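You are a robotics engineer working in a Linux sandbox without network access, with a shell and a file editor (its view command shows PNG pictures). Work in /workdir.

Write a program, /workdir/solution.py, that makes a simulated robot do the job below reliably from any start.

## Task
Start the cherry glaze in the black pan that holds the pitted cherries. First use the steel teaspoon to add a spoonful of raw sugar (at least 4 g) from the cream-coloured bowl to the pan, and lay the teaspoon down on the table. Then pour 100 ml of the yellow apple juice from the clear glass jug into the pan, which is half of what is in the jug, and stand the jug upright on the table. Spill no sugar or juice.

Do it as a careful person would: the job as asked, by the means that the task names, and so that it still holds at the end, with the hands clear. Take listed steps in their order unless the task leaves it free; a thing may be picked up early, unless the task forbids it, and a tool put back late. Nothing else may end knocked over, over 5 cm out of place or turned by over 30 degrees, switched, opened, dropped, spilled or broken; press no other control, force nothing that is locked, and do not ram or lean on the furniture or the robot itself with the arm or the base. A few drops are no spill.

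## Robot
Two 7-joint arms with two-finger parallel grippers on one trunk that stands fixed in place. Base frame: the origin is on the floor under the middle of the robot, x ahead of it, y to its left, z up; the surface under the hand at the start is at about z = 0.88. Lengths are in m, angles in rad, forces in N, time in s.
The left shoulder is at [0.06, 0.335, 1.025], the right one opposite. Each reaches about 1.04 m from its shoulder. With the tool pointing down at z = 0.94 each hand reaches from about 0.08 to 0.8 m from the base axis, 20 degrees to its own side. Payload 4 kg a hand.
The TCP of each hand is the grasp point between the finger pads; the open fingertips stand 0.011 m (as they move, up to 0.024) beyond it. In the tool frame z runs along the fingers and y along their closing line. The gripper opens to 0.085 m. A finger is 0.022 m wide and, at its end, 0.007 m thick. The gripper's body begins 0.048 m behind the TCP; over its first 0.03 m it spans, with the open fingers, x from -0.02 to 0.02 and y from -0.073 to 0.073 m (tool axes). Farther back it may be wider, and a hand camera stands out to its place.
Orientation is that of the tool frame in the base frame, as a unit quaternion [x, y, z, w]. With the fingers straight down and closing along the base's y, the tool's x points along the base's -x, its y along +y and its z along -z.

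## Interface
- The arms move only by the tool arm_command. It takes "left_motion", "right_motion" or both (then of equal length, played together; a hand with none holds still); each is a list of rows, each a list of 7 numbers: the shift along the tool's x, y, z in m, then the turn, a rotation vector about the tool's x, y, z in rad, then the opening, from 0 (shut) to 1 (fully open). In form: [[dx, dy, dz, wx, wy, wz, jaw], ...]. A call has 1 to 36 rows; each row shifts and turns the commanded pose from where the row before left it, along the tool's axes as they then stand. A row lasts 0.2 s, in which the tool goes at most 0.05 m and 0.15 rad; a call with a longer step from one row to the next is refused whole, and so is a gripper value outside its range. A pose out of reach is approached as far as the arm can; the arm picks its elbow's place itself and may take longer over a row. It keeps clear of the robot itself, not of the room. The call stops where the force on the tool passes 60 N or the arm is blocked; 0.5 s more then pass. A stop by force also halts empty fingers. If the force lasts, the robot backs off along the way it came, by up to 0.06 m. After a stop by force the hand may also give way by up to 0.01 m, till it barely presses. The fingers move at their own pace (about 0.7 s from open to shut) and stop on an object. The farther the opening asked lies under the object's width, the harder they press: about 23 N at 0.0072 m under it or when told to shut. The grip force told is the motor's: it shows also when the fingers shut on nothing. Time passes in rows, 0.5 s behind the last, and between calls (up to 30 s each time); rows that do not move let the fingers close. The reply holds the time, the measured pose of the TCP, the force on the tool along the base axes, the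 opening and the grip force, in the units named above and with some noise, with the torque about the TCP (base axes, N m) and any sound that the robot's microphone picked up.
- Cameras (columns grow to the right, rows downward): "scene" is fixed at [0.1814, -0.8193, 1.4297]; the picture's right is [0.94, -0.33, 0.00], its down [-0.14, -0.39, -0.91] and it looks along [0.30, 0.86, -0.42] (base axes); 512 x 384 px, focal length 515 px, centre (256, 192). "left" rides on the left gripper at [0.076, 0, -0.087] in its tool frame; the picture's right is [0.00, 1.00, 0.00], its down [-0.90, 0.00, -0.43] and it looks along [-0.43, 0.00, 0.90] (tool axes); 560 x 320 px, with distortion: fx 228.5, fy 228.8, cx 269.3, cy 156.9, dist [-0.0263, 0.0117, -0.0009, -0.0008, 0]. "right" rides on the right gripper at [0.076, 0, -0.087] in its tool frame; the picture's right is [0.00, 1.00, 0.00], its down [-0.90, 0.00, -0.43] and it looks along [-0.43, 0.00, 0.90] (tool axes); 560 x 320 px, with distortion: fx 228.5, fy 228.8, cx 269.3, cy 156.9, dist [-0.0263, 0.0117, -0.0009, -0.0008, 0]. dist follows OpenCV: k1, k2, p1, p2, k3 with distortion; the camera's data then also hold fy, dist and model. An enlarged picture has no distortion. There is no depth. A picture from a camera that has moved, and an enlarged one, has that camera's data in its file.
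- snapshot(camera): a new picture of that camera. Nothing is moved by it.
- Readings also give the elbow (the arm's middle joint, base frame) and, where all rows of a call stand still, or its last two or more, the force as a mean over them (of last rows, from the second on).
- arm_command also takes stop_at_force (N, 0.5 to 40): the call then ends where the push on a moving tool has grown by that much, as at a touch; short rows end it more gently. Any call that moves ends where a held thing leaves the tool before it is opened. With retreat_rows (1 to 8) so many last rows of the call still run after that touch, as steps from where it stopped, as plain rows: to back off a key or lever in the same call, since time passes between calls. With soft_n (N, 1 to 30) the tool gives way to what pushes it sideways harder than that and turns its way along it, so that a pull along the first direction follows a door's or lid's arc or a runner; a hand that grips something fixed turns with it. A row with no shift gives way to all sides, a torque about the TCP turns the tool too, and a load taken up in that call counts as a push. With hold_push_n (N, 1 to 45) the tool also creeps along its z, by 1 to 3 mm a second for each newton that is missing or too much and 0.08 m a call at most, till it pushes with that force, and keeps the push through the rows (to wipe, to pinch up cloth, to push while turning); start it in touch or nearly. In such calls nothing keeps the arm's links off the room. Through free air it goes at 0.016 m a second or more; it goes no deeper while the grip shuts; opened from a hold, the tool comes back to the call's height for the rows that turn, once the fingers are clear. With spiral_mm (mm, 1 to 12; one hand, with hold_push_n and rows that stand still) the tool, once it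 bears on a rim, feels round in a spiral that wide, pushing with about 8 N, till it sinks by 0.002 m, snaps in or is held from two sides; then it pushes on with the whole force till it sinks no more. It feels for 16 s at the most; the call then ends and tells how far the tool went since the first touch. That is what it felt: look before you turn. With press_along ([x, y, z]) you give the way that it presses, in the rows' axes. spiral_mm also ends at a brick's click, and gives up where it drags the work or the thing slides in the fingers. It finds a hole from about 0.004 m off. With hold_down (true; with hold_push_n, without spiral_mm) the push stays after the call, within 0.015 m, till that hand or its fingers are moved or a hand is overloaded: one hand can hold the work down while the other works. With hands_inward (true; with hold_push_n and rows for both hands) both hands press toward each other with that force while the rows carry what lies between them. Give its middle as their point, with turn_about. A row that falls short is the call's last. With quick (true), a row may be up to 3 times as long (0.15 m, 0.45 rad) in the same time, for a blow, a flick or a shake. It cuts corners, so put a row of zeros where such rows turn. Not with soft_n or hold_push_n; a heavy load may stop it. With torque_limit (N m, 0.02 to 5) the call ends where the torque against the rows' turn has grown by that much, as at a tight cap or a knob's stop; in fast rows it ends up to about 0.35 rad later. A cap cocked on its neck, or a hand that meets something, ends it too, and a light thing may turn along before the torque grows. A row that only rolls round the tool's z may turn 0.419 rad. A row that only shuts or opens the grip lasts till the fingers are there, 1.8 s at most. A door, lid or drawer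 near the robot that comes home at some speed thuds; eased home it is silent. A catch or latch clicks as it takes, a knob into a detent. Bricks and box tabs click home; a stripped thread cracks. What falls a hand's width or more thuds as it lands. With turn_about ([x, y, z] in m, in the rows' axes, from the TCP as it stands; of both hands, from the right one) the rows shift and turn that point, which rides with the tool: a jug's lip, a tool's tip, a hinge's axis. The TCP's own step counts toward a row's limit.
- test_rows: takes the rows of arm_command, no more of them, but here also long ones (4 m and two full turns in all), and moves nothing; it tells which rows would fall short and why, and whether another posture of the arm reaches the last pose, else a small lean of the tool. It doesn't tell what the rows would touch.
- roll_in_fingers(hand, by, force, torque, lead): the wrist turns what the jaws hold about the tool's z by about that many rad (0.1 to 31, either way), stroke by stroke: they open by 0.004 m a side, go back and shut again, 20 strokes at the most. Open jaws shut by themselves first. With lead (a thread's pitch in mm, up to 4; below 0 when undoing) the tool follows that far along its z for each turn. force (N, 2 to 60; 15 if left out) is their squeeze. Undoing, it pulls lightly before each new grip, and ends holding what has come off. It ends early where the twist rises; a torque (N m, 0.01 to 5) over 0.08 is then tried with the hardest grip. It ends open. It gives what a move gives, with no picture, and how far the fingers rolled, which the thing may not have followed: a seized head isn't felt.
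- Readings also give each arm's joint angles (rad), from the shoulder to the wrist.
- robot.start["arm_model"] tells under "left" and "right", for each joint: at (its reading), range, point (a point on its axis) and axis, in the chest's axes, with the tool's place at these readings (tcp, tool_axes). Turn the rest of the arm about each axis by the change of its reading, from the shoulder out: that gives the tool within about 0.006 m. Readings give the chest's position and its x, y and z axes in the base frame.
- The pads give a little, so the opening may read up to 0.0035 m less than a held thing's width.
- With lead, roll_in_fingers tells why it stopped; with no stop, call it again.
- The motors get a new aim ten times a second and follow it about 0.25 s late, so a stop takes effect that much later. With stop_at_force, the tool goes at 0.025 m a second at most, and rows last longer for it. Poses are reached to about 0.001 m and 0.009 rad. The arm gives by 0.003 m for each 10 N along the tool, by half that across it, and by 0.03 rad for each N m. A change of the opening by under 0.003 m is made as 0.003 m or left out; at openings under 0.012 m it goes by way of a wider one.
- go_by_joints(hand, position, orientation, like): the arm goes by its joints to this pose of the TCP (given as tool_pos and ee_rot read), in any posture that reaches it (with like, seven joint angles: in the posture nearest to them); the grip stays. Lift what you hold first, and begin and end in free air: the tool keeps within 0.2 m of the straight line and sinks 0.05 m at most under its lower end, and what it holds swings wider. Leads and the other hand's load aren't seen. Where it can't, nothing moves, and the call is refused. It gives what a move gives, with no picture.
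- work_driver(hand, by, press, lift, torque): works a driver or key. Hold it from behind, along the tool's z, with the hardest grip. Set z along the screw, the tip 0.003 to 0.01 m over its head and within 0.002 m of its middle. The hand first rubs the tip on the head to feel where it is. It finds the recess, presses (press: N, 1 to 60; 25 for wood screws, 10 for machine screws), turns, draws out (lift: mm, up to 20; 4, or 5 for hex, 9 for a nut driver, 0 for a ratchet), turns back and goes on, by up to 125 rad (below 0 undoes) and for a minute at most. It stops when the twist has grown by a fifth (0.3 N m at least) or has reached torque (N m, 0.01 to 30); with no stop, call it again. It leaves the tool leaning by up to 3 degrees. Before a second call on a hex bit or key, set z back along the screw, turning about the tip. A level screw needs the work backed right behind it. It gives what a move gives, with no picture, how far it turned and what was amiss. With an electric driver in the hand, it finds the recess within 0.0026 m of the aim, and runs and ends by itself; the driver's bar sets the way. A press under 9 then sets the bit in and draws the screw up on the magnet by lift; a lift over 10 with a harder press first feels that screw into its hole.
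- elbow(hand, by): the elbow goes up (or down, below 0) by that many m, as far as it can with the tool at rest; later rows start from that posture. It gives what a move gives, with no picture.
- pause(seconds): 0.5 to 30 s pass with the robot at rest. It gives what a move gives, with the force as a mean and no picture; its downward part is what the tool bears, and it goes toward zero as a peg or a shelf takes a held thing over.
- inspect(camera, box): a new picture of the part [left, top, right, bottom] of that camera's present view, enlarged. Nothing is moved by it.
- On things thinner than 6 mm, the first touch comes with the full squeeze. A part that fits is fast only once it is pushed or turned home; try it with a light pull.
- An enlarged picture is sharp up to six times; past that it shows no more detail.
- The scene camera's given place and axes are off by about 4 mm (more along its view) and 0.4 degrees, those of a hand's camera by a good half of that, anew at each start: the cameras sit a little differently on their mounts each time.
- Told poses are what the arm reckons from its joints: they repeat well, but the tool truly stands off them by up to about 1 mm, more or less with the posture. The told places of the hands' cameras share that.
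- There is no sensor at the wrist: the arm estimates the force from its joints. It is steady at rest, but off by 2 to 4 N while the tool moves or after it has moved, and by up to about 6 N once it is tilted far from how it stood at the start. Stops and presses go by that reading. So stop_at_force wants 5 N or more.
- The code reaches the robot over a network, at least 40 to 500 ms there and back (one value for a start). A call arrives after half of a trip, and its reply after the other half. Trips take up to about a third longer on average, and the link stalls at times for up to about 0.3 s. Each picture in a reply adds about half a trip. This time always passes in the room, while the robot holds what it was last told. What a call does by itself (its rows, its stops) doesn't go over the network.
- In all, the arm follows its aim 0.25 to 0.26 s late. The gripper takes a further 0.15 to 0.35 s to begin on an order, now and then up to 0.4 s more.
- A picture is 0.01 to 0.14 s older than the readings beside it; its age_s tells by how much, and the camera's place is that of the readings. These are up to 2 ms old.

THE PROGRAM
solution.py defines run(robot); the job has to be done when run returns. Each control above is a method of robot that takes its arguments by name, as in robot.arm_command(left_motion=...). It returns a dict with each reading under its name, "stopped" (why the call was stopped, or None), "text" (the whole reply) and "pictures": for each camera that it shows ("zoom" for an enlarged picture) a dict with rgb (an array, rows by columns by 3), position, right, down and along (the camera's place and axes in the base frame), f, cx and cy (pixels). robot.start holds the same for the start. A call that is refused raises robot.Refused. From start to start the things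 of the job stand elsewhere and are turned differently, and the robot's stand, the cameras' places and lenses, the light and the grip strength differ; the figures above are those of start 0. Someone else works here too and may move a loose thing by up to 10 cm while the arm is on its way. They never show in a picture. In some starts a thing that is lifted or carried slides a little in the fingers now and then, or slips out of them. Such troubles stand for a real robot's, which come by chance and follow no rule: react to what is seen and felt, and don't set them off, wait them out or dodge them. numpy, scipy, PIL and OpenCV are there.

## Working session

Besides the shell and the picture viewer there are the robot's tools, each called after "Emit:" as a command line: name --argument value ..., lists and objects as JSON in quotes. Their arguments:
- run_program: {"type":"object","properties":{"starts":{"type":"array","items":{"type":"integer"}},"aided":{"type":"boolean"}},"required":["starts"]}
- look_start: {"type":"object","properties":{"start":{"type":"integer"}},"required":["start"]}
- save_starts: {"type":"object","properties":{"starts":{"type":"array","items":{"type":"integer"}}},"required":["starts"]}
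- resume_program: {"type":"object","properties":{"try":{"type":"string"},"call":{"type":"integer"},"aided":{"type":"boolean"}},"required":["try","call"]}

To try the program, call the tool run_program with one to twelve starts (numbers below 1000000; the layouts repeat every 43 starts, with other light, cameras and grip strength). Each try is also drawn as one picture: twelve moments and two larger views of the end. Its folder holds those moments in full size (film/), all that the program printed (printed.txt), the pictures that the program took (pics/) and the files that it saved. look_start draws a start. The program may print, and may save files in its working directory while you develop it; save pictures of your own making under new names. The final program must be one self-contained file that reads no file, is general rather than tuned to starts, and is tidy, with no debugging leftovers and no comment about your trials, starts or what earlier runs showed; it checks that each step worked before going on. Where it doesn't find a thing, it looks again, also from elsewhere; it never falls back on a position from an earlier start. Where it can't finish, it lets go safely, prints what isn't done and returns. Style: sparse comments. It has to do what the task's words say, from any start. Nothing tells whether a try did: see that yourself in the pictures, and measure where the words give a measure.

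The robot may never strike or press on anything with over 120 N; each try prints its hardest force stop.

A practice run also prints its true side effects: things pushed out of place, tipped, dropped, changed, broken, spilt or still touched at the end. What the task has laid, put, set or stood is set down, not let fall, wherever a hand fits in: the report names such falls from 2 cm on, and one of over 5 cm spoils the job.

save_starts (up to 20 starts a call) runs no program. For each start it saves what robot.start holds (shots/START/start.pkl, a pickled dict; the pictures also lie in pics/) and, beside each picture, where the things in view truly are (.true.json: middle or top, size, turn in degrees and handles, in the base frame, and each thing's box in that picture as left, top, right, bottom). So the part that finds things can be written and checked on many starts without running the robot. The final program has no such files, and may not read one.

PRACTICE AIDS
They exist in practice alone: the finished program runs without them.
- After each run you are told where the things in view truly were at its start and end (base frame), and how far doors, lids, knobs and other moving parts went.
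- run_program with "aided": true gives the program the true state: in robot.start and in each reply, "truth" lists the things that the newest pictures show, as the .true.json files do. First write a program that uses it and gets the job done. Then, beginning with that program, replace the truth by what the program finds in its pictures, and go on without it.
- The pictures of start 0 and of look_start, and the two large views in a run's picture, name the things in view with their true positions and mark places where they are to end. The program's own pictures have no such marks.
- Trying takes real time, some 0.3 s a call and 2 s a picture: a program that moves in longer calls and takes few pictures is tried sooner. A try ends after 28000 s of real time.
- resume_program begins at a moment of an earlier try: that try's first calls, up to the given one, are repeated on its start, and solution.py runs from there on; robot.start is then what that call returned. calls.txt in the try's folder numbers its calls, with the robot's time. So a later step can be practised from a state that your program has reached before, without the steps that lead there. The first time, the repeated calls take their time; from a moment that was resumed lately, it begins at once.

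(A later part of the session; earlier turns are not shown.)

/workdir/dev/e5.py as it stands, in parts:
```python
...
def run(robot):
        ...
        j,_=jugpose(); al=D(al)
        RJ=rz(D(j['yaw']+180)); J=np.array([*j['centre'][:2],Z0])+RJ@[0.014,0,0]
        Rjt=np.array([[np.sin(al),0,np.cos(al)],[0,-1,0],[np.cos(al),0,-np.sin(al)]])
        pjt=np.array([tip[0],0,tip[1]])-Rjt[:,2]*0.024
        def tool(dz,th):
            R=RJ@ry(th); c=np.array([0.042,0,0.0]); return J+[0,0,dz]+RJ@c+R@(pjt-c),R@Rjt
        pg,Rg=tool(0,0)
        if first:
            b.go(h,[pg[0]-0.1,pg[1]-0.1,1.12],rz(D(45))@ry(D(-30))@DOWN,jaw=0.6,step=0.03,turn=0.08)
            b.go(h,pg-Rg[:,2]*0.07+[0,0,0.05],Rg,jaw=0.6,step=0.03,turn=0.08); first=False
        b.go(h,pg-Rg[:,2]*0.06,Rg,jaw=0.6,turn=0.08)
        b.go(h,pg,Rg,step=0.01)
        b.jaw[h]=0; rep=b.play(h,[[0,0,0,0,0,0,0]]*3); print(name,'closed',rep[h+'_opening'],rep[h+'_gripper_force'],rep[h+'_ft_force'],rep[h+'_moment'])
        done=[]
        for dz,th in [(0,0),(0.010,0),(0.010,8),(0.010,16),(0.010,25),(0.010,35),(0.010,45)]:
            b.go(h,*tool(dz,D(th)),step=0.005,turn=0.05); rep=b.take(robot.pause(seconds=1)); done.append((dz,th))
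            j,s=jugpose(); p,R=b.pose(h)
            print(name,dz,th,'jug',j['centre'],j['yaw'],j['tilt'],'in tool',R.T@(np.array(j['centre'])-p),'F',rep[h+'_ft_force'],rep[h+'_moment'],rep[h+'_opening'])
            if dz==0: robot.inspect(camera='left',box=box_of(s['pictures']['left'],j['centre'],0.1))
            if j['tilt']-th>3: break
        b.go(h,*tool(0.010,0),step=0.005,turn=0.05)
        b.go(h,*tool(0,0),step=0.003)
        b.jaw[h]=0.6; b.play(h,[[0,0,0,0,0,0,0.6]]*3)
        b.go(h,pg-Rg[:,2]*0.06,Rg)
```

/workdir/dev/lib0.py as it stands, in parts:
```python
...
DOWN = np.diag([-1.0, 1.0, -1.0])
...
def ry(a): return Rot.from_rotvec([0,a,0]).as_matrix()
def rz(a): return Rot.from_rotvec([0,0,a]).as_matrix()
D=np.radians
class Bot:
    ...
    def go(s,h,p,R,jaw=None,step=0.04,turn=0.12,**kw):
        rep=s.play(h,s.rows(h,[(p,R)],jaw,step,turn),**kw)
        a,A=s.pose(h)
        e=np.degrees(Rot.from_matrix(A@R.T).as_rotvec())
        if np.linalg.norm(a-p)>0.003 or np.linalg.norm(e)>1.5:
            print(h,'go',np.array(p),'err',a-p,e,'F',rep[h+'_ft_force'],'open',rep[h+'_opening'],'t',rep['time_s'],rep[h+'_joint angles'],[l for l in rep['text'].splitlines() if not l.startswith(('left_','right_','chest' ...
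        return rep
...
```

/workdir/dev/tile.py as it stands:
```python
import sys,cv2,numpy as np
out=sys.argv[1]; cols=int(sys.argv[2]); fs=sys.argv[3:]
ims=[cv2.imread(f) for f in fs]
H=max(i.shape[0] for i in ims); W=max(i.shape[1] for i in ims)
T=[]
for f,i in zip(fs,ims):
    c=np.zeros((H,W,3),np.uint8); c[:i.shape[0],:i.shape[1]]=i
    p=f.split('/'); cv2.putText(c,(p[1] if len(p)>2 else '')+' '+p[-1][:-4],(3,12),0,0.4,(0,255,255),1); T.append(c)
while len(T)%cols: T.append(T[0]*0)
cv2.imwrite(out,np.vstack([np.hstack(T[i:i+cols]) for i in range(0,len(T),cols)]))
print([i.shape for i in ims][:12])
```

Emit:
run_program --starts '[1]' --aided true

```text
start 1: the program ran to its end; ended at 163 s after 123 calls; force stops 0; side effects: none; picture: runs/009_start1/film.png
truly, at the start (base frame, m): teaspoon middle [0.397, 0.4, 0.887], turned -88.0 degrees; cream sugar bowl middle [0.61, 0.2, 0.905], turned -90.0 degrees; black pan middle [0.53, -0.095, 0.933], turned -90.0 degrees; wooden table top [0.65, 0.05, 0.88], turned -90.0 degrees; glass juice jug middle [0.63, -0.263, 0.948], turned -90.0 degrees; pitted cherry middle [0.505, 0.064, 0.895], turned 32.0 degrees; pitted cherry middle [0.487, 0.043, 0.895], turned -30.0 degrees; pitted cherry middle [0.531, 0.071, 0.895], turned -51.0 degrees; pitted cherry middle [0.477, 0.021, 0.895], turned -2.0 degrees; pitted cherry middle [0.519, 0.048, 0.895], turned -103.0 degrees; pitted cherry middle [0.505, 0.022, 0.895], turned -78.0 degrees; pitted cherry middle [0.563, 0.063, 0.895], turned -143.0 degrees; pitted cherry middle [0.544, 0.046, 0.895], turned 180.0 degrees; pitted cherry middle [0.536, 0.019, 0.896], turned -159.0 degrees; pitted cherry middle [0.583, 0.048, 0.895],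 turned 102.0 degrees; pitted cherry middle [0.568, 0.024, 0.895], turned 127.0 degrees
truly, at the end (base frame, m): teaspoon middle [0.397, 0.4, 0.887], turned -88.0 degrees; cream sugar bowl middle [0.61, 0.2, 0.905], turned -90.0 degrees; black pan middle [0.53, -0.095, 0.933], turned -90.0 degrees; wooden table top [0.65, 0.05, 0.88], turned -90.0 degrees; glass juice jug middle [0.638, -0.284, 0.948], turned -79.0 degrees; lime middle [0.8, -0.345, 0.924], turned -87.0 degrees; lime middle [0.814, -0.421, 0.925], turned -90.0 degrees; lime middle [0.833, -0.292, 0.925], turned -92.0 degrees; green apple middle [0.861, -0.365, 0.935], turned -90.0 degrees; lime middle [0.914, -0.387, 0.961], turned -75.0 degrees; green apple middle [0.909, -0.298, 0.936], turned -90.0 degrees; green apple middle [0.896, -0.442, 0.934], turned -90.0 degrees; lime middle [0.935, -0.355, 0.924], turned -91.0 degrees; pitted cherry middle [0.477, 0.021, 0.895], turned -2.0 degrees; pitted cherry middle [0.487, 0.043, 0.895], turned -30.0 degrees; pale blue board middle [0.922, -0.43, 0.889], turned -150.0 degrees
37 in tool [-0.0169 -0.0003  0.0658] F [-0.4, -1.1, -7.5] [0.41, -0.08, -0.16] 0.0116
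b 0.01 45 jug [0.63, -0.202, 0.976] -89.0 47 in tool [-0.017   0.0004  0.0656] F [-1.5, 0.2, -5.9] [0.07, -0.21, -0.3] 0.0116
right go [ 0.629  -0.3289  0.9681] err [ 0.     -0.0005  0.003 ] [ 1.0462 -0.1692  0.0647] F [-1.9, -4.1, 1.4] open 0.0116 t 88.4 [-0.878, 1.716, -1.735, 0.967, 0.286, 1.506, 1.517] ["right joints allow a turn about the tool's z of: [5.236, -1.745]"]
c closed 0.012 44.5 [-3.1, -1.7, -0.8] [0.45, 0.03, -0.65]
c 0 0 jug [0.629, -0.267, 0.948] -89.0 0 in tool [-0.0309 -0.0004  0.0649] F [-3.1, -1.6, -0.7] [0.44, 0.02, -0.62] 0.012
c 0.01 0 jug [0.629, -0.274, 0.953] -89.0 7 in tool [-0.0354 -0.      0.0606] F [-1.6, -0.1, -8.7] [0.6, 0.06, -0.53] 0.012
right go [ 0.63   -0.3222  0.9942] err [-0.0003 -0.0036  0.008 ] [ 1.3846 -0.2047 -0.4511] F [-2.7, -5.7, 7.0] open 0.012 t 104.2 [-0.867, 1.567, -1.703, 0.976, 0.319, 1.504, 1.442] ["right joints allow a turn about the tool's z of: [5.061, -1.92]"]
right go [ 0.631  -0.3801  1.0097] err [-0.0002  0.0039 -0.0058] [-1.3899  0.0044  0.443 ] F [-0.3, -1.5, -2.8] open 0.0516 t 107.5 [-0.85, 1.527, -1.682, 0.789, 0.323, 1.686, 1.487] ["right joints allow a turn about the tool's z of: [5.061, -1.745]"]
d closed 0.0116 44.4 [-2.1, -0.5, -0.7] [0.38, -0.36, -0.38]
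d 0 0 jug [0.638, -0.282, 0.948] -79.0 0 in tool [ 0.0204 -0.0002  0.0621] F [-2.4, -0.4, -1.0] [0.27, -0.46, -0.49] 0.0116
d 0.01 0 jug [0.638, -0.281, 0.959] -78.0 1 in tool [0.0202 0.     0.0621] F [-1.6, -0.8, -6.5] [0.26, -0.16, -0.37] 0.0116
d 0.01 8 jug [0.635, -0.272, 0.966] -79.0 7 in tool [ 0.0201 -0.0007  0.0618] F [0.6, 0.7, -7.8] [0.09, 0.23, -0.17] 0.0116
d 0.01 16 jug [0.634, -0.261, 0.971] -79.0 16 in tool [0.0199 0.0003 0.0621] F [1.4, 0.0, -5.7] [-0.04, 0.2, -0.25] 0.0116
d 0.01 25 jug [0.632, -0.248, 0.975] -79.0 25 in tool [ 0.0202 -0.0001  0.0622] F [0.0, 1.5, -6.7] [-0.32, -0.09, -0.33] 0.0116
d 0.01 35 jug [0.629, -0.234, 0.978] -79.0 35 in tool [0.0195 0.     0.0621] F [3.3, -0.2, -6.6] [-0.03, 0.65, -0.17] 0.0116
d 0.01 45 jug [0.625, -0.219, 0.977] -79.0 45 in tool [0.0195 0.0002 0.0625] F [1.9, 1.7, -4.4] [-0.3, 0.39, -0.06] 0.0116
e closed 0.012 43.3 [0.1, 0.7, -2.0] [0.12, 0.35, -0.07]
e 0 0 jug [0.638, -0.283, 0.948] -79.0 0 in tool [0.0489 0.0003 0.0501] F [-1.0, -1.8, -0.7] [0.03, -0.19, -0.21] 0.012
e 0.01 0 jug [0.638, -0.284, 0.952] -78.0 6 in tool [0.0458 0.0004 0.0558] F [-0.7, 0.5, -4.1] [-0.11, 0.24, -0.3] 0.012
```

```bash
cd /workdir; cat runs/009_start1/printed.txt | cut -c1-200 | head -24; python3 dev/tile.py v/a.png 3 runs/009_start1/pics/*zoom.png
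```

```text
right go [ 0.53   -0.4236  1.12  ] err [-0.005   0.0085  0.001 ] [ 0.0066  0.7958 -1.269 ] F [0.2, -0.7, -0.8] open 0.0512 t 9.7 [-0.866, 1.34, -2.567, 1.473, 1.354, 2.047, 3.06] ['right hand out of r
a closed 0.0116 43.9 [-1.7, -1.8, -1.7] [0.66, -0.26, -0.44]
a 0 0 jug [0.63, -0.263, 0.948] -90.0 0 in tool [-0.0003 -0.0006  0.0645] F [-2.0, -2.7, -1.9] [0.79, -0.54, -0.61] 0.0116
a 0.01 0 jug [0.63, -0.263, 0.957] -89.0 1 in tool [-0.0006  0.      0.0645] F [-2.4, -1.9, -7.8] [0.46, -0.31, -0.58] 0.0116
a 0.01 8 jug [0.629, -0.254, 0.965] -89.0 8 in tool [-0.0004 -0.0009  0.0643] F [-2.4, 0.8, -7.7] [0.22, -0.29, -0.38] 0.0116
a 0.01 16 jug [0.629, -0.242, 0.971] -89.0 16 in tool [-0.0007 -0.0009  0.0643] F [-1.2, -1.3, -5.8] [0.12, -0.08, -0.44] 0.0116
a 0.01 25 jug [0.629, -0.229, 0.975] -89.0 25 in tool [-0.0005 -0.0009  0.0649] F [-1.2, 0.2, -7.7] [0.21, -0.09, -0.41] 0.0116
a 0.01 35 jug [0.629, -0.214, 0.978] -89.0 35 in tool [-0.0004 -0.0006  0.0643] F [-0.4, -0.1, -4.9] [0.02, -0.11, -0.31] 0.0116
a 0.01 45 jug [0.63, -0.199, 0.978] -89.0 45 in tool [-0.0004 -0.0002  0.064 ] F [-0.2, -0.3, -7.2] [0.06, -0.13, -0.22] 0.0116
b closed 0.0116 44.3 [-2.2, -1.8, -0.5] [0.28, -0.06, -0.48]
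b 0 0 jug [0.629, -0.264, 0.948] -90.0 0 in tool [-0.0145  0.0005  0.0659] F [-2.9, -1.7, -0.9] [0.5, 0.09, -0.57] 0.0116
b 0.01 0 jug [0.63, -0.265, 0.955] -90.0 2 in tool [-0.0166 -0.0002  0.0662] F [-2.7, -0.5, -6.9] [0.06, 0.07, -0.63] 0.0116
b 0.01 8 jug [0.628, -0.255, 0.963] -90.0 10 in tool [-0.0168 -0.0004  0.0659] F [-1.8, -1.2, -7.3] [0.12, -0.17, -0.59] 0.0116
b 0.01 16 jug [0.629, -0.245, 0.968] -90.0 19 in tool [-0.0172  0.      0.0654] F [-1.7, -0.9, -6.8] [0.2, -0.03, -0.4] 0.0116
b 0.01 25 jug [0.629, -0.232, 0.974] -90.0 27 in tool [-0.0172 -0.      0.0658] F [-1.9, -0.7, -6.6] [0.14, -0.28, -0.32] 0.0116
b 0.01 35 jug [0.628, -0.217, 0.976] -90.0 37 in tool [-0.0169 -0.0003  0.0658] F [-0.4, -1.1, -7.5] [0.41, -0.08, -0.16] 0.0116
b 0.01 45 jug [0.63, -0.202, 0.976] -89.0 47 in tool [-0.017   0.0004  0.0656] F [-1.5, 0.2, -5.9] [0.07, -0.21, -0.3] 0.0116
right go [ 0.629  -0.3289  0.9681] err [ 0.     -0.0005  0.003 ] [ 1.0462 -0.1692  0.0647] F [-1.9, -4.1, 1.4] open 0.0116 t 88.4 [-0.878, 1.716, -1.735, 0.967, 0.286, 1.506, 1.517] ["right joints all
c closed 0.012 44.5 [-3.1, -1.7, -0.8] [0.45, 0.03, -0.65]
c 0 0 jug [0.629, -0.267, 0.948] -89.0 0 in tool [-0.0309 -0.0004  0.0649] F [-3.1, -1.6, -0.7] [0.44, 0.02, -0.62] 0.012
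c 0.01 0 jug [0.629, -0.274, 0.953] -89.0 7 in tool [-0.0354 -0.      0.0606] F [-1.6, -0.1, -8.7] [0.6, 0.06, -0.53] 0.012
right go [ 0.63   -0.3222  0.9942] err [-0.0003 -0.0036  0.008 ] [ 1.3846 -0.2047 -0.4511] F [-2.7, -5.7, 7.0] open 0.012 t 104.2 [-0.867, 1.567, -1.703, 0.976, 0.319, 1.504, 1.442] ["right joints all
right go [ 0.631  -0.3801  1.0097] err [-0.0002  0.0039 -0.0058] [-1.3899  0.0044  0.443 ] F [-0.3, -1.5, -2.8] open 0.0516 t 107.5 [-0.85, 1.527, -1.682, 0.789, 0.323, 1.686, 1.487] ["right joints al
d closed 0.0116 44.4 [-2.1, -0.5, -0.7] [0.38, -0.36, -0.38]
[(318, 560, 3), (318, 560, 3), (318, 560, 3), (318, 560, 3), (318, 560, 3)]
```

View /workdir/v/a.png

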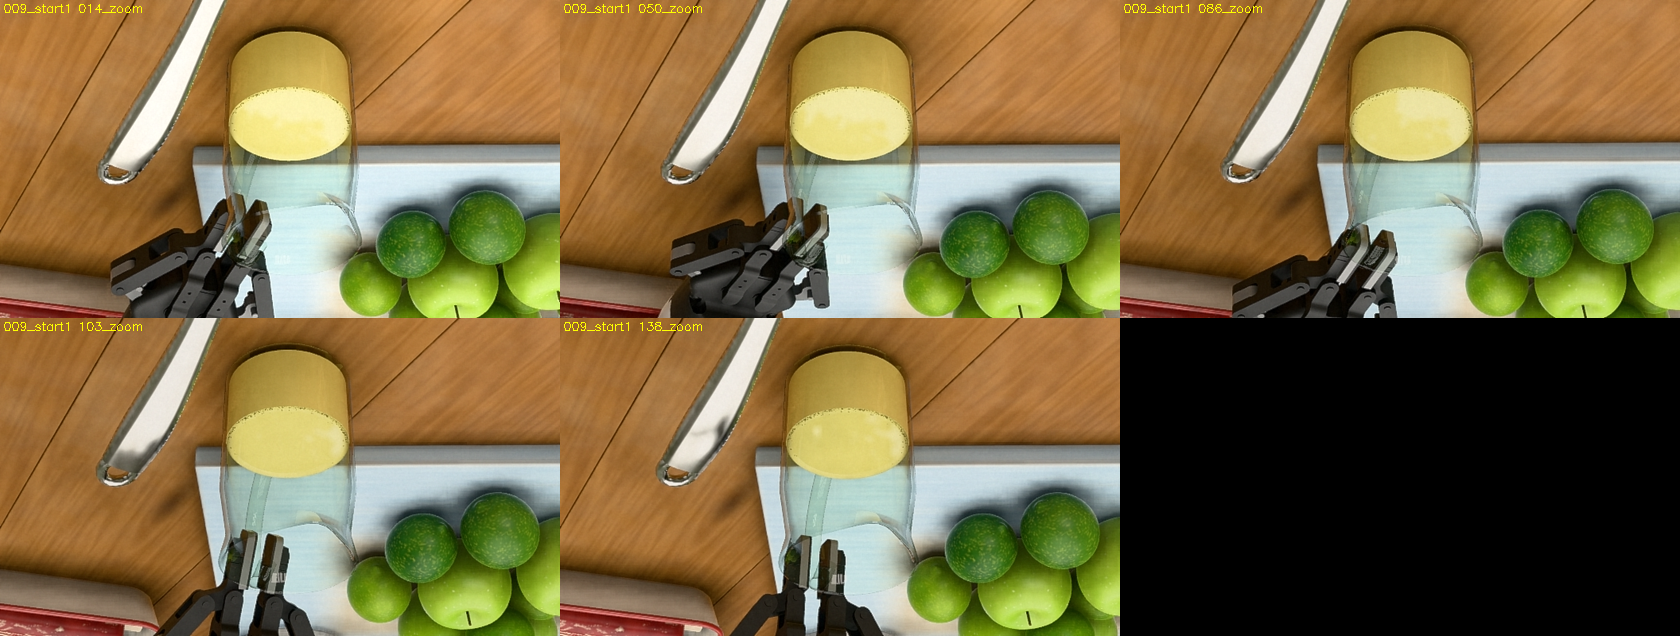

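```bash
cd /workdir; cat > dev/e6.py <<'E'
def run(robot):
    r=robot.arm_command(left_motion=[[0,0,0,0,0,0,0]]*3,right_motion=[[0,0,0,0,0,0,0]]*3)
    print('GRIP',r['left_gripper_force'],r['right_gripper_force'],r['left_opening'],r['time_s'])
E
cat dev/e6.py > solution.py
```

```text
(no output)
```

Emit:
run_program --starts '[0,1,2,3,4,5,7,8,9,10,11,12]' --aided true

```text
start 0: the program ran to its end; ended at 2 s after 1 calls; force stops 0; side effects: none; picture: runs/010_start0/film.png
truly, at the start (base frame, m): teaspoon middle [0.352, 0.289, 0.887], turned -20.0 degrees; cream sugar bowl middle [0.56, 0.15, 0.905], turned -90.0 degrees; black pan middle [0.48, -0.145, 0.933], turned -90.0 degrees; wooden table top [0.6, 0.0, 0.88], turned -90.0 degrees; glass juice jug middle [0.58, -0.313, 0.948], turned -90.0 degrees; pitted cherry middle [0.455, 0.014, 0.895], turned 32.0 degrees; pitted cherry middle [0.481, 0.021, 0.895], turned -51.0 degrees; pitted cherry middle [0.437, -0.007, 0.895], turned -30.0 degrees; pitted cherry middle [0.469, -0.002, 0.895], turned -103.0 degrees; pitted cherry middle [0.513, 0.013, 0.895], turned -143.0 degrees; pitted cherry middle [0.494, -0.004, 0.895], turned 180.0 degrees; pitted cherry middle [0.427, -0.029, 0.895], turned -2.0 degrees; pitted cherry middle [0.455, -0.028, 0.895], turned -78.0 degrees; pitted cherry middle [0.533, -0.002, 0.895], turned 102.0 degrees; pitted cherry middle [0.486, -0.031, 0.896], turned -159.0 degrees; pitted cherry middle [0.518, -0.026, 0.895], turned 127.0 degrees
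truly, at the end (base frame, m): teaspoon middle [0.352, 0.289, 0.887], turned -20.0 degrees; cream sugar bowl middle [0.56, 0.15, 0.905], turned -90.0 degrees; black pan middle [0.48, -0.145, 0.933], turned -90.0 degrees; wooden table top [0.6, 0.0, 0.88], turned -90.0 degrees; glass juice jug middle [0.58, -0.313, 0.948], turned -90.0 degrees; pitted cherry middle [0.455, 0.014, 0.895], turned 32.0 degrees; pitted cherry middle [0.481, 0.021, 0.895], turned -51.0 degrees; pitted cherry middle [0.437, -0.007, 0.895], turned -30.0 degrees; pitted cherry middle [0.469, -0.002, 0.895], turned -103.0 degrees; pitted cherry middle [0.513, 0.013, 0.895], turned -143.0 degrees; pitted cherry middle [0.494, -0.004, 0.895], turned 180.0 degrees; pitted cherry middle [0.427, -0.029, 0.895], turned -2.0 degrees; pitted cherry middle [0.455, -0.028, 0.895], turned -78.0 degrees; pitted cherry middle [0.533, -0.002, 0.895], turned 102.0 degrees; pitted cherry middle [0.486, -0.031, 0.896], turned -159.0 degrees; pitted cherry middle [0.518, -0.026, 0.895], turned 127.0 degrees
GRIP 18.8 18.7 0.0 2.2

start 1: the program ran to its end; ended at 2 s after 1 calls; force stops 0; side effects: none; picture: runs/010_start1/film.png
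truly, at the start (base frame, m): teaspoon middle [0.397, 0.4, 0.887], turned -88.0 degrees; cream sugar bowl middle [0.61, 0.2, 0.905], turned -90.0 degrees; black pan middle [0.53, -0.095, 0.933], turned -90.0 degrees; wooden table top [0.65, 0.05, 0.88], turned -90.0 degrees; glass juice jug middle [0.63, -0.263, 0.948], turned -90.0 degrees; pitted cherry middle [0.505, 0.064, 0.895], turned 32.0 degrees; pitted cherry middle [0.487, 0.043, 0.895], turned -30.0 degrees; pitted cherry middle [0.531, 0.071, 0.895], turned -51.0 degrees; pitted cherry middle [0.477, 0.021, 0.895], turned -2.0 degrees; pitted cherry middle [0.519, 0.048, 0.895], turned -103.0 degrees; pitted cherry middle [0.505, 0.022, 0.895], turned -78.0 degrees; pitted cherry middle [0.563, 0.063, 0.895], turned -143.0 degrees; pitted cherry middle [0.544, 0.046, 0.895], turned 180.0 degrees; pitted cherry middle [0.536, 0.019, 0.896], turned -159.0 degrees; pitted cherry middle [0.583, 0.048, 0.895], turned 102.0 degrees; pitted cherry middle [0.568, 0.024, 0.895], turned 127.0 degrees
truly, at the end (base frame, m): teaspoon middle [0.397, 0.4, 0.887], turned -88.0 degrees; cream sugar bowl middle [0.61, 0.2, 0.905], turned -90.0 degrees; black pan middle [0.53, -0.095, 0.933], turned -90.0 degrees; wooden table top [0.65, 0.05, 0.88], turned -90.0 degrees; glass juice jug middle [0.63, -0.263, 0.948], turned -90.0 degrees; pitted cherry middle [0.505, 0.064, 0.895], turned 32.0 degrees; pitted cherry middle [0.487, 0.043, 0.895], turned -30.0 degrees; pitted cherry middle [0.531, 0.071, 0.895], turned -51.0 degrees; pitted cherry middle [0.477, 0.021, 0.895], turned -2.0 degrees; pitted cherry middle [0.519, 0.048, 0.895], turned -103.0 degrees; pitted cherry middle [0.505, 0.022, 0.895], turned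 -78.0 degrees; pitted cherry middle [0.563, 0.063, 0.895], turned -143.0 degrees; pitted cherry middle [0.544, 0.046, 0.895], turned 180.0 degrees; pitted cherry middle [0.536, 0.019, 0.896], turned -159.0 degrees; pitted cherry middle [0.583, 0.048, 0.895], turned 102.0 degrees; pitted cherry middle [0.568, 0.024, 0.895], turned 127.0 degrees
GRIP 35.9 23.8 0.0 2.0

start 2: the program ran to its end; ended at 2 s after 1 calls; force stops 0; side effects: none; picture: runs/010_start2/film.png
truly, at the start (base frame, m): teaspoon middle [0.46, 0.339, 0.887], turned -127.0 degrees; cream sugar bowl middle [0.61, 0.2, 0.905], turned -90.0 degrees; black pan middle [0.53, -0.095, 0.933], turned -90.0 degrees; wooden table top [0.65, 0.05, 0.88], turned -90.0 degrees; glass juice jug middle [0.63, -0.263, 0.948], turned -90.0 degrees; pitted cherry middle [0.477, 0.021, 0.895], turned -2.0 degrees; pitted cherry middle [0.505, 0.022, 0.895], turned -78.0 degrees; pitted cherry middle [0.487, 0.043, 0.895], turned -30.0 degrees; pitted cherry middle [0.536, 0.019, 0.896], turned -159.0 degrees; pitted cherry middle [0.519, 0.048, 0.895], turned -103.0 degrees; pitted cherry middle [0.505, 0.064, 0.895], turned 32.0 degrees; pitted cherry middle [0.544, 0.046, 0.895], turned 180.0 degrees; pitted cherry middle [0.577, 0.003, 0.895], turned 81.0 degrees; pitted cherry middle [0.531, 0.071, 0.895], turned -51.0 degrees; pitted cherry middle [0.568, 0.024, 0.895], turned 127.0 degrees; pitted cherry middle [0.563, 0.063, 0.895], turned -143.0 degrees
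truly, at the end (base frame, m): teaspoon middle [0.46, 0.339, 0.887], turned -127.0 degrees; cream sugar bowl middle [0.61, 0.2, 0.905], turned -90.0 degrees; black pan middle [0.53, -0.095, 0.933], turned -90.0 degrees; wooden table top [0.65, 0.05, 0.88], turned -90.0 degrees; glass juice jug middle [0.63, -0.263, 0.948], turned -90.0 degrees; pitted cherry middle [0.477, 0.021, 0.895], turned -2.0 degrees; pitted cherry middle [0.505, 0.022, 0.895], turned -78.0 degrees; pitted cherry middle [0.487, 0.043, 0.895], turned -30.0 degrees; pitted cherry middle [0.536, 0.019, 0.896], turned -159.0 degrees; pitted cherry middle [0.519, 0.048, 0.895], turned -103.0 degrees; pitted cherry middle [0.505, 0.064, 0.895], turned 32.0 degrees; pitted cherry middle [0.544, 0.046, 0.895], turned 180.0 degrees; pitted cherry middle [0.577, 0.003, 0.895], turned 81.0 degrees; pitted cherry middle [0.531, 0.071, 0.895], turned -51.0 degrees; pitted cherry middle [0.568, 0.024, 0.895], turned 127.0 degrees; pitted cherry middle [0.563, 0.063, 0.895], turned -143.0 degrees
GRIP 23.4 23.5 0.0 2.2

start 3: the program ran to its end; ended at 2 s after 1 calls; force stops 0; side effects: none; picture: runs/010_start3/film.png
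truly, at the start (base frame, m): teaspoon middle [0.486, 0.335, 0.887], turned -156.0 degrees; cream sugar bowl middle [0.66, 0.15, 0.905], turned -90.0 degrees; black pan middle [0.58, -0.145, 0.933], turned -90.0 degrees; wooden table top [0.7, 0.0, 0.88], turned -90.0 degrees; glass juice jug middle [0.68, -0.313, 0.948], turned -90.0 degrees; pitted cherry middle [0.527, -0.028, 0.895], turned -2.0 degrees; pitted cherry middle [0.555, -0.028, 0.895], turned -78.0 degrees; pitted cherry middle [0.537, -0.007, 0.895], turned -30.0 degrees; pitted cherry middle [0.586, -0.031, 0.896], turned -159.0 degrees; pitted cherry middle [0.569, -0.002, 0.895], turned -103.0 degrees; pitted cherry middle [0.555, 0.014, 0.895], turned 32.0 degrees; pitted cherry middle [0.627, -0.047, 0.895], turned 81.0 degrees; pitted cherry middle [0.594, -0.004, 0.895], turned 180.0 degrees; pitted cherry middle [0.618, -0.026, 0.895], turned 127.0 degrees; pitted cherry middle [0.65, -0.053, 0.895], turned 153.0 degrees; pitted cherry middle [0.581, 0.021, 0.895], turned -51.0 degrees
truly, at the end (base frame, m): teaspoon middle [0.486, 0.335, 0.887], turned -156.0 degrees; cream sugar bowl middle [0.66, 0.15, 0.905], turned -90.0 degrees; black pan middle [0.58, -0.145, 0.933], turned -90.0 degrees; wooden table top [0.7, 0.0, 0.88], turned -90.0 degrees; glass juice jug middle [0.68, -0.313, 0.948], turned -90.0 degrees; pitted cherry middle [0.527, -0.028, 0.895], turned -2.0 degrees; pitted cherry middle [0.555, -0.028, 0.895], turned -78.0 degrees; pitted cherry middle [0.537, -0.007, 0.895], turned -30.0 degrees; pitted cherry middle [0.586, -0.031, 0.896], turned -159.0 degrees; pitted cherry middle [0.569, -0.002, 0.895], turned -103.0 degrees; pitted cherry middle [0.555,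 0.014, 0.895], turned 32.0 degrees; pitted cherry middle [0.627, -0.047, 0.895], turned 81.0 degrees; pitted cherry middle [0.594, -0.004, 0.895], turned 180.0 degrees; pitted cherry middle [0.618, -0.026, 0.895], turned 127.0 degrees; pitted cherry middle [0.65, -0.053, 0.895], turned 153.0 degrees; pitted cherry middle [0.581, 0.021, 0.895], turned -51.0 degrees
GRIP 25.6 25.9 0.0 2.1

start 4: the program ran to its end; ended at 2 s after 1 calls; force stops 0; side effects: none; picture: runs/010_start4/film.png
truly, at the start (base frame, m): teaspoon middle [0.495, 0.364, 0.887], turned 169.0 degrees; cream sugar bowl middle [0.549, 0.175, 0.905], turned -180.0 degrees; black pan middle [0.53, -0.095, 0.933], turned -90.0 degrees; wooden table top [0.65, 0.05, 0.88], turned -90.0 degrees; glass juice jug middle [0.63, -0.263, 0.948], turned -90.0 degrees; pitted cherry middle [0.505, 0.064, 0.895], turned 32.0 degrees; pitted cherry middle [0.487, 0.043, 0.895], turned -30.0 degrees; pitted cherry middle [0.531, 0.071, 0.895], turned -51.0 degrees; pitted cherry middle [0.519, 0.048, 0.895], turned -103.0 degrees; pitted cherry middle [0.477, 0.021, 0.895], turned -2.0 degrees; pitted cherry middle [0.563, 0.063, 0.895], turned -143.0 degrees; pitted cherry middle [0.505, 0.022, 0.895], turned -78.0 degrees; pitted cherry middle [0.544, 0.046, 0.895], turned 180.0 degrees; pitted cherry middle [0.536, 0.019, 0.896], turned -159.0 degrees; pitted cherry middle [0.583, 0.048, 0.895], turned 102.0 degrees; pitted cherry middle [0.568, 0.024, 0.895], turned 127.0 degrees
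truly, at the end (base frame, m): teaspoon middle [0.495, 0.364, 0.887], turned 169.0 degrees; cream sugar bowl middle [0.549, 0.175, 0.905], turned -180.0 degrees; black pan middle [0.53, -0.095, 0.933], turned -90.0 degrees; wooden table top [0.65, 0.05, 0.88], turned -90.0 degrees; glass juice jug middle [0.63, -0.263, 0.948], turned -90.0 degrees; pitted cherry middle [0.505, 0.064, 0.895], turned 32.0 degrees; pitted cherry middle [0.487, 0.043, 0.895], turned -30.0 degrees; pitted cherry middle [0.531, 0.071, 0.895], turned -51.0 degrees; pitted cherry middle [0.519, 0.048, 0.895], turned -103.0 degrees; pitted cherry middle [0.477, 0.021, 0.895], turned -2.0 degrees; pitted cherry middle [0.563, 0.063, 0.895], turned -143.0 degrees; pitted cherry middle [0.505, 0.022, 0.895], turned -78.0 degrees; pitted cherry middle [0.544, 0.046, 0.895], turned 180.0 degrees; pitted cherry middle [0.536, 0.019, 0.896], turned -159.0 degrees; pitted cherry middle [0.583, 0.048, 0.895], turned 102.0 degrees; pitted cherry middle [0.568, 0.024, 0.895], turned 127.0 degrees
GRIP 23.8 23.5 0.0 2.1

start 5: the program ran to its end; ended at 2 s after 1 calls; force stops 0; side effects: none; picture: runs/010_start5/film.png
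truly, at the start (base frame, m): teaspoon middle [0.382, 0.305, 0.887], turned 101.0 degrees; cream sugar bowl middle [0.61, 0.25, 0.905], turned -90.0 degrees; black pan middle [0.53, -0.045, 0.933], turned -90.0 degrees; glass juice jug middle [0.63, -0.213, 0.948], turned -90.0 degrees; pitted cherry middle [0.505, 0.114, 0.895], turned 32.0 degrees; pitted cherry middle [0.487, 0.093, 0.895], turned -30.0 degrees; pitted cherry middle [0.531, 0.121, 0.895], turned -51.0 degrees; pitted cherry middle [0.477, 0.071, 0.895], turned -2.0 degrees; pitted cherry middle [0.519, 0.098, 0.895], turned -103.0 degrees; pitted cherry middle [0.505, 0.072, 0.895], turned -78.0 degrees; pitted cherry middle [0.544, 0.096, 0.895], turned 180.0 degrees; pitted cherry middle [0.563, 0.113, 0.895], turned -143.0 degrees; pitted cherry middle [0.536, 0.069, 0.896], turned -159.0 degrees; pitted cherry middle [0.583, 0.098, 0.895], turned 102.0 degrees; pitted cherry middle [0.568, 0.074, 0.895], turned 127.0 degrees; pitted cherry middle [0.577, 0.053, 0.895], turned 81.0 degrees
truly, at the end (base frame, m): teaspoon middle [0.382, 0.305, 0.887], turned 101.0 degrees; cream sugar bowl middle [0.61, 0.25, 0.905], turned -90.0 degrees; black pan middle [0.53, -0.045, 0.933], turned -90.0 degrees; wooden table top [0.65, 0.1, 0.88], turned -90.0 degrees; glass juice jug middle [0.63, -0.213, 0.948], turned -90.0 degrees; pitted cherry middle [0.505, 0.114, 0.895], turned 32.0 degrees; pitted cherry middle [0.487, 0.093, 0.895], turned -30.0 degrees; pitted cherry middle [0.531, 0.121, 0.895], turned -51.0 degrees; pitted cherry middle [0.477, 0.071, 0.895], turned -2.0 degrees; pitted cherry middle [0.519, 0.098, 0.895], turned -103.0 degrees; pitted cherry middle [0.505, 0.072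, 0.895], turned -78.0 degrees; pitted cherry middle [0.544, 0.096, 0.895], turned 180.0 degrees; pitted cherry middle [0.563, 0.113, 0.895], turned -143.0 degrees; pitted cherry middle [0.536, 0.069, 0.896], turned -159.0 degrees; pitted cherry middle [0.583, 0.098, 0.895], turned 102.0 degrees; pitted cherry middle [0.568, 0.074, 0.895], turned 127.0 degrees
GRIP 18.3 17.4 0.0 2.2

start 7: the program ran to its end; ended at 2 s after 1 calls; force stops 0; side effects: none; picture: runs/010_start7/film.png
truly, at the start (base frame, m): teaspoon middle [0.39, 0.356, 0.887], turned 55.0 degrees; cream sugar bowl middle [0.61, 0.2, 0.905], turned -90.0 degrees; black pan middle [0.53, -0.095, 0.933], turned -90.0 degrees; wooden table top [0.65, 0.05, 0.88], turned -90.0 degrees; glass juice jug middle [0.63, -0.263, 0.948], turned -90.0 degrees; pitted cherry middle [0.505, 0.064, 0.895], turned 32.0 degrees; pitted cherry middle [0.487, 0.043, 0.895], turned -30.0 degrees; pitted cherry middle [0.531, 0.071, 0.895], turned -51.0 degrees; pitted cherry middle [0.519, 0.048, 0.895], turned -103.0 degrees; pitted cherry middle [0.477, 0.021, 0.895], turned -2.0 degrees; pitted cherry middle [0.505, 0.022, 0.895], turned -78.0 degrees; pitted cherry middle [0.563, 0.063, 0.895], turned -143.0 degrees; pitted cherry middle [0.544, 0.046, 0.895], turned 180.0 degrees; pitted cherry middle [0.536, 0.019, 0.896], turned -159.0 degrees; pitted cherry middle [0.583, 0.048, 0.895], turned 102.0 degrees; pitted cherry middle [0.568, 0.024, 0.895], turned 127.0 degrees
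truly, at the end (base frame, m): teaspoon middle [0.39, 0.356, 0.887], turned 55.0 degrees; cream sugar bowl middle [0.61, 0.2, 0.905], turned -90.0 degrees; black pan middle [0.53, -0.095, 0.933], turned -90.0 degrees; wooden table top [0.65, 0.05, 0.88], turned -90.0 degrees; glass juice jug middle [0.63, -0.263, 0.948], turned -90.0 degrees; pitted cherry middle [0.505, 0.064, 0.895], turned 32.0 degrees; pitted cherry middle [0.487, 0.043, 0.895], turned -30.0 degrees; pitted cherry middle [0.531, 0.071, 0.895], turned -51.0 degrees; pitted cherry middle [0.519, 0.048, 0.895], turned -103.0 degrees; pitted cherry middle [0.477, 0.021, 0.895], turned -2.0 degrees; pitted cherry middle [0.505, 0.022, 0.895], turned -78.0 degrees; pitted cherry middle [0.563, 0.063, 0.895], turned -143.0 degrees; pitted cherry middle [0.544, 0.046, 0.895], turned 180.0 degrees; pitted cherry middle [0.536, 0.019, 0.896], turned -159.0 degrees; pitted cherry middle [0.583, 0.048, 0.895], turned 102.0 degrees; pitted cherry middle [0.568, 0.024, 0.895], turned 127.0 degrees
GRIP 16.7 15.5 0.0 2.2

start 8: the program ran to its end; ended at 2 s after 1 calls; force stops 0; side effects: none; picture: runs/010_start8/film.png
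truly, at the start (base frame, m): teaspoon middle [0.489, 0.244, 0.887], turned 80.0 degrees; cream sugar bowl middle [0.61, 0.15, 0.905], turned -90.0 degrees; black pan middle [0.53, -0.145, 0.933], turned -90.0 degrees; wooden table top [0.65, 0.0, 0.88], turned -90.0 degrees; glass juice jug middle [0.63, -0.313, 0.948], turned -90.0 degrees; pitted cherry middle [0.487, -0.007, 0.895], turned -30.0 degrees; pitted cherry middle [0.505, 0.014, 0.895], turned 32.0 degrees; pitted cherry middle [0.477, -0.029, 0.895], turned -2.0 degrees; pitted cherry middle [0.505, -0.028, 0.895], turned -78.0 degrees; pitted cherry middle [0.531, 0.021, 0.895], turned -51.0 degrees; pitted cherry middle [0.519, -0.002, 0.895], turned -103.0 degrees; pitted cherry middle [0.536, -0.031, 0.896], turned -159.0 degrees; pitted cherry middle [0.577, -0.047, 0.895], turned 81.0 degrees; pitted cherry middle [0.544, -0.004, 0.895], turned 180.0 degrees; pitted cherry middle [0.563, 0.013, 0.895], turned -143.0 degrees; pitted cherry middle [0.568, -0.026, 0.895], turned 127.0 degrees
truly, at the end (base frame, m): teaspoon middle [0.489, 0.244, 0.887], turned 80.0 degrees; cream sugar bowl middle [0.61, 0.15, 0.905], turned -90.0 degrees; black pan middle [0.53, -0.145, 0.933], turned -90.0 degrees; wooden table top [0.65, 0.0, 0.88], turned -90.0 degrees; glass juice jug middle [0.63, -0.313, 0.948], turned -90.0 degrees; pitted cherry middle [0.487, -0.007, 0.895], turned -30.0 degrees; pitted cherry middle [0.505, 0.014, 0.895], turned 32.0 degrees; pitted cherry middle [0.477, -0.029, 0.895], turned -2.0 degrees; pitted cherry middle [0.505, -0.028, 0.895], turned -78.0 degrees; pitted cherry middle [0.531, 0.021, 0.895], turned -51.0 degrees; pitted cherry middle [0.519, -0.002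, 0.895], turned -103.0 degrees; pitted cherry middle [0.536, -0.031, 0.896], turned -159.0 degrees; pitted cherry middle [0.577, -0.047, 0.895], turned 81.0 degrees; pitted cherry middle [0.544, -0.004, 0.895], turned 180.0 degrees; pitted cherry middle [0.563, 0.013, 0.895], turned -143.0 degrees; pitted cherry middle [0.568, -0.026, 0.895], turned 127.0 degrees
GRIP 18.8 16.5 0.0 2.1

start 9: the program ran to its end; ended at 2 s after 1 calls; force stops 0; side effects: none; picture: runs/010_start9/film.png
truly, at the start (base frame, m): teaspoon middle [0.455, 0.29, 0.887], turned -31.0 degrees; cream sugar bowl middle [0.61, 0.25, 0.905], turned -90.0 degrees; black pan middle [0.53, -0.045, 0.933], turned -90.0 degrees; wooden table top [0.65, 0.1, 0.88], turned -90.0 degrees; glass juice jug middle [0.63, -0.213, 0.948], turned -90.0 degrees; pitted cherry middle [0.477, 0.071, 0.895], turned -2.0 degrees; pitted cherry middle [0.505, 0.072, 0.895], turned -78.0 degrees; pitted cherry middle [0.487, 0.093, 0.895], turned -30.0 degrees; pitted cherry middle [0.505, 0.114, 0.895], turned 32.0 degrees; pitted cherry middle [0.536, 0.069, 0.896], turned -159.0 degrees; pitted cherry middle [0.519, 0.098, 0.895], turned -103.0 degrees; pitted cherry middle [0.531, 0.121, 0.895], turned -51.0 degrees; pitted cherry middle [0.577, 0.053, 0.895], turned 81.0 degrees; pitted cherry middle [0.544, 0.096, 0.895], turned 180.0 degrees; pitted cherry middle [0.568, 0.074, 0.895], turned 127.0 degrees; pitted cherry middle [0.563, 0.113, 0.895], turned -143.0 degrees
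truly, at the end (base frame, m): teaspoon middle [0.455, 0.29, 0.887], turned -31.0 degrees; cream sugar bowl middle [0.61, 0.25, 0.905], turned -90.0 degrees; black pan middle [0.53, -0.045, 0.933], turned -90.0 degrees; wooden table top [0.65, 0.1, 0.88], turned -90.0 degrees; glass juice jug middle [0.63, -0.213, 0.948], turned -90.0 degrees; pitted cherry middle [0.477, 0.071, 0.895], turned -2.0 degrees; pitted cherry middle [0.505, 0.072, 0.895], turned -78.0 degrees; pitted cherry middle [0.487, 0.093, 0.895], turned -30.0 degrees; pitted cherry middle [0.505, 0.114, 0.895], turned 32.0 degrees; pitted cherry middle [0.536, 0.069, 0.896], turned -159.0 degrees; pitted cherry middle [0.519, 0.098, 0.895], turned -103.0 degrees; pitted cherry middle [0.531, 0.121, 0.895], turned -51.0 degrees; pitted cherry middle [0.577, 0.053, 0.895], turned 81.0 degrees; pitted cherry middle [0.544, 0.096, 0.895], turned 180.0 degrees; pitted cherry middle [0.568, 0.074, 0.895], turned 127.0 degrees; pitted cherry middle [0.563, 0.113, 0.895], turned -143.0 degrees
GRIP 34.8 34.8 0.0 2.1

start 10: the program ran to its end; ended at 2 s after 1 calls; force stops 0; side effects: none; picture: runs/010_start10/film.png
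truly, at the start (base frame, m): teaspoon middle [0.405, 0.352, 0.887], turned -63.0 degrees; cream sugar bowl middle [0.61, 0.15, 0.905], turned -90.0 degrees; black pan middle [0.53, -0.145, 0.933], turned -90.0 degrees; wooden table top [0.65, 0.0, 0.88], turned -90.0 degrees; glass juice jug middle [0.63, -0.313, 0.948], turned -90.0 degrees; pitted cherry middle [0.487, -0.007, 0.895], turned -30.0 degrees; pitted cherry middle [0.505, 0.014, 0.895], turned 32.0 degrees; pitted cherry middle [0.477, -0.029, 0.895], turned -2.0 degrees; pitted cherry middle [0.531, 0.021, 0.895], turned -51.0 degrees; pitted cherry middle [0.519, -0.002, 0.895], turned -103.0 degrees; pitted cherry middle [0.505, -0.028, 0.895], turned -78.0 degrees; pitted cherry middle [0.536, -0.031, 0.896], turned -159.0 degrees; pitted cherry middle [0.544, -0.004, 0.895], turned 180.0 degrees; pitted cherry middle [0.563, 0.013, 0.895], turned -143.0 degrees; pitted cherry middle [0.577, -0.047, 0.895], turned 81.0 degrees; pitted cherry middle [0.568, -0.026, 0.895], turned 127.0 degrees
truly, at the end (base frame, m): teaspoon middle [0.405, 0.352, 0.887], turned -63.0 degrees; cream sugar bowl middle [0.61, 0.15, 0.905], turned -90.0 degrees; black pan middle [0.53, -0.145, 0.933], turned -90.0 degrees; wooden table top [0.65, 0.0, 0.88], turned -90.0 degrees; glass juice jug middle [0.63, -0.313, 0.948], turned -90.0 degrees; pitted cherry middle [0.487, -0.007, 0.895], turned -30.0 degrees; pitted cherry middle [0.505, 0.014, 0.895], turned 32.0 degrees; pitted cherry middle [0.477, -0.029, 0.895], turned -2.0 degrees; pitted cherry middle [0.531, 0.021, 0.895], turned -51.0 degrees; pitted cherry middle [0.519, -0.002, 0.895], turned -103.0 degrees; pitted cherry middle [0.505, -0.028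, 0.895], turned -78.0 degrees; pitted cherry middle [0.536, -0.031, 0.896], turned -159.0 degrees; pitted cherry middle [0.544, -0.004, 0.895], turned 180.0 degrees; pitted cherry middle [0.563, 0.013, 0.895], turned -143.0 degrees; pitted cherry middle [0.577, -0.047, 0.895], turned 81.0 degrees; pitted cherry middle [0.568, -0.026, 0.895], turned 127.0 degrees
GRIP 27.9 26.5 0.0 2.2

start 11: the program ran to its end; ended at 2 s after 1 calls; force stops 0; side effects: none; picture: runs/010_start11/film.png
truly, at the start (base frame, m): teaspoon middle [0.391, 0.383, 0.887], turned -73.0 degrees; cream sugar bowl middle [0.549, 0.186, 0.905], turned -174.0 degrees; black pan middle [0.53, -0.095, 0.933], turned -90.0 degrees; wooden table top [0.65, 0.05, 0.88], turned -90.0 degrees; glass juice jug middle [0.63, -0.263, 0.948], turned -90.0 degrees; pitted cherry middle [0.477, 0.021, 0.895], turned -2.0 degrees; pitted cherry middle [0.487, 0.043, 0.895], turned -30.0 degrees; pitted cherry middle [0.505, 0.064, 0.895], turned 32.0 degrees; pitted cherry middle [0.505, 0.022, 0.895], turned -78.0 degrees; pitted cherry middle [0.536, 0.019, 0.896], turned -159.0 degrees; pitted cherry middle [0.519, 0.048, 0.895], turned -103.0 degrees; pitted cherry middle [0.531, 0.071, 0.895], turned -51.0 degrees; pitted cherry middle [0.577, 0.003, 0.895], turned 81.0 degrees; pitted cherry middle [0.6, -0.004, 0.895], turned 153.0 degrees; pitted cherry middle [0.568, 0.024, 0.895], turned 127.0 degrees; pitted cherry middle [0.544, 0.046, 0.895], turned 180.0 degrees
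truly, at the end (base frame, m): teaspoon middle [0.391, 0.383, 0.887], turned -73.0 degrees; cream sugar bowl middle [0.549, 0.186, 0.905], turned -174.0 degrees; black pan middle [0.53, -0.095, 0.933], turned -90.0 degrees; wooden table top [0.65, 0.05, 0.88], turned -90.0 degrees; glass juice jug middle [0.63, -0.263, 0.948], turned -90.0 degrees; pitted cherry middle [0.477, 0.021, 0.895], turned -2.0 degrees; pitted cherry middle [0.487, 0.043, 0.895], turned -30.0 degrees; pitted cherry middle [0.505, 0.064, 0.895], turned 32.0 degrees; pitted cherry middle [0.505, 0.022, 0.895], turned -78.0 degrees; pitted cherry middle [0.536, 0.019, 0.896], turned -159.0 degrees; pitted cherry middle [0.519, 0.048, 0.895], turned -103.0 degrees; pitted cherry middle [0.531, 0.071, 0.895], turned -51.0 degrees; pitted cherry middle [0.577, 0.003, 0.895], turned 81.0 degrees; pitted cherry middle [0.6, -0.004, 0.895], turned 153.0 degrees; pitted cherry middle [0.568, 0.024, 0.895], turned 127.0 degrees; pitted cherry middle [0.544, 0.046, 0.895], turned 180.0 degrees
GRIP 32.0 31.8 0.0 2.0

start 12: the program ran to its end; ended at 2 s after 1 calls; force stops 0; side effects: none; picture: runs/010_start12/film.png
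truly, at the start (base frame, m): teaspoon middle [0.475, 0.361, 0.887], turned 42.0 degrees; cream sugar bowl middle [0.61, 0.2, 0.905], turned -90.0 degrees; black pan middle [0.53, -0.095, 0.933], turned -90.0 degrees; wooden table top [0.65, 0.05, 0.88], turned -90.0 degrees; glass juice jug middle [0.63, -0.263, 0.948], turned -90.0 degrees; pitted cherry middle [0.477, 0.022, 0.895], turned -2.0 degrees; pitted cherry middle [0.487, 0.043, 0.895], turned -30.0 degrees; pitted cherry middle [0.505, 0.022, 0.895], turned -78.0 degrees; pitted cherry middle [0.536, 0.019, 0.896], turned -159.0 degrees; pitted cherry middle [0.519, 0.048, 0.895], turned -103.0 degrees; pitted cherry middle [0.505, 0.064, 0.895], turned 32.0 degrees; pitted cherry middle [0.544, 0.046, 0.895], turned 180.0 degrees; pitted cherry middle [0.531, 0.071, 0.895], turned -51.0 degrees; pitted cherry middle [0.577, 0.003, 0.895], turned 81.0 degrees; pitted cherry middle [0.568, 0.024, 0.895], turned 127.0 degrees; pitted cherry middle [0.563, 0.063, 0.895], turned -143.0 degrees
truly, at the end (base frame, m): teaspoon middle [0.475, 0.361, 0.887], turned 42.0 degrees; cream sugar bowl middle [0.61, 0.2, 0.905], turned -90.0 degrees; black pan middle [0.53, -0.095, 0.933], turned -90.0 degrees; wooden table top [0.65, 0.05, 0.88], turned -90.0 degrees; glass juice jug middle [0.63, -0.263, 0.948], turned -90.0 degrees; pitted cherry middle [0.477, 0.022, 0.895], turned -2.0 degrees; pitted cherry middle [0.487, 0.043, 0.895], turned -30.0 degrees; pitted cherry middle [0.505, 0.022, 0.895], turned -78.0 degrees; pitted cherry middle [0.536, 0.019, 0.896], turned -159.0 degrees; pitted cherry middle [0.519, 0.048, 0.895], turned -103.0 degrees; pitted cherry middle [0.505, 0.064, 0.895],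 turned 32.0 degrees; pitted cherry middle [0.544, 0.046, 0.895], turned 180.0 degrees; pitted cherry middle [0.531, 0.071, 0.895], turned -51.0 degrees; pitted cherry middle [0.577, 0.003, 0.895], turned 81.0 degrees; pitted cherry middle [0.568, 0.024, 0.895], turned 127.0 degrees; pitted cherry middle [0.563, 0.063, 0.895], turned -143.0 degrees
GRIP 19.2 19.3 0.0 2.0
```

```bash
cd /workdir; python3 - <<'E'
s=open('dev/e5.py').read()
import re
s=re.sub(r"for name,al,tip in \[.*\]:","for name,al,tip in [('d2',55,(-0.0485,0.085)),('f',40,(-0.0475,0.083)),('g',65,(-0.0495,0.088)),('a2',25,(-0.045,0.080)),('a',20,(-0.052,0.082)),('h',10,(-0.066,0.088))]:",s)
s=s.replace("[(0,0),(0.010,0),(0.010,8),(0.010,16),(0.010,25),(0.010,35),(0.010,45)]","[(0,0),(0.007,0),(0.007,10),(0.007,25),(0.007,45),(0.007,0)]")
s=s.replace("if j['tilt']-th>3: break","if j['tilt']-th>4: break")
s=s.replace("        b.go(h,*tool(0.010,0),step=0.005,turn=0.05)\n        b.go(h,*tool(0,0),step=0.003)\n","        b.go(h,*tool(0.007,0),step=0.005,turn=0.05)\n        b.go(h,*tool(0.002,0),step=0.003)\n")
s=s.replace("rz(D(45))@ry(D(-30))@DOWN","rz(D(-30))@ry(D(-20))@DOWN")
s=s.replace("b.go(h,[pg[0]-0.1,pg[1]-0.1,1.12],rz(D(-30))@ry(D(-20))@DOWN,jaw=0.6,step=0.03,turn=0.08)","b.go(h,[pg[0]-0.1,pg[1]-0.1,1.12],rz(D(-45))@ry(D(10))@DOWN,jaw=0.6,step=0.03,turn=0.08)")
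s=s.replace("rep[h+'_ft_force'],rep[h+'_moment'],rep[h+'_opening'])","rep[h+'_opening'],rep[h+'_joint angles'] if th in (0,45) and dz else '')")
open('dev/e5.py','w').write(s)
E
cat dev/lib0.py dev/e5.py > solution.py
```

```text
(no output)
```

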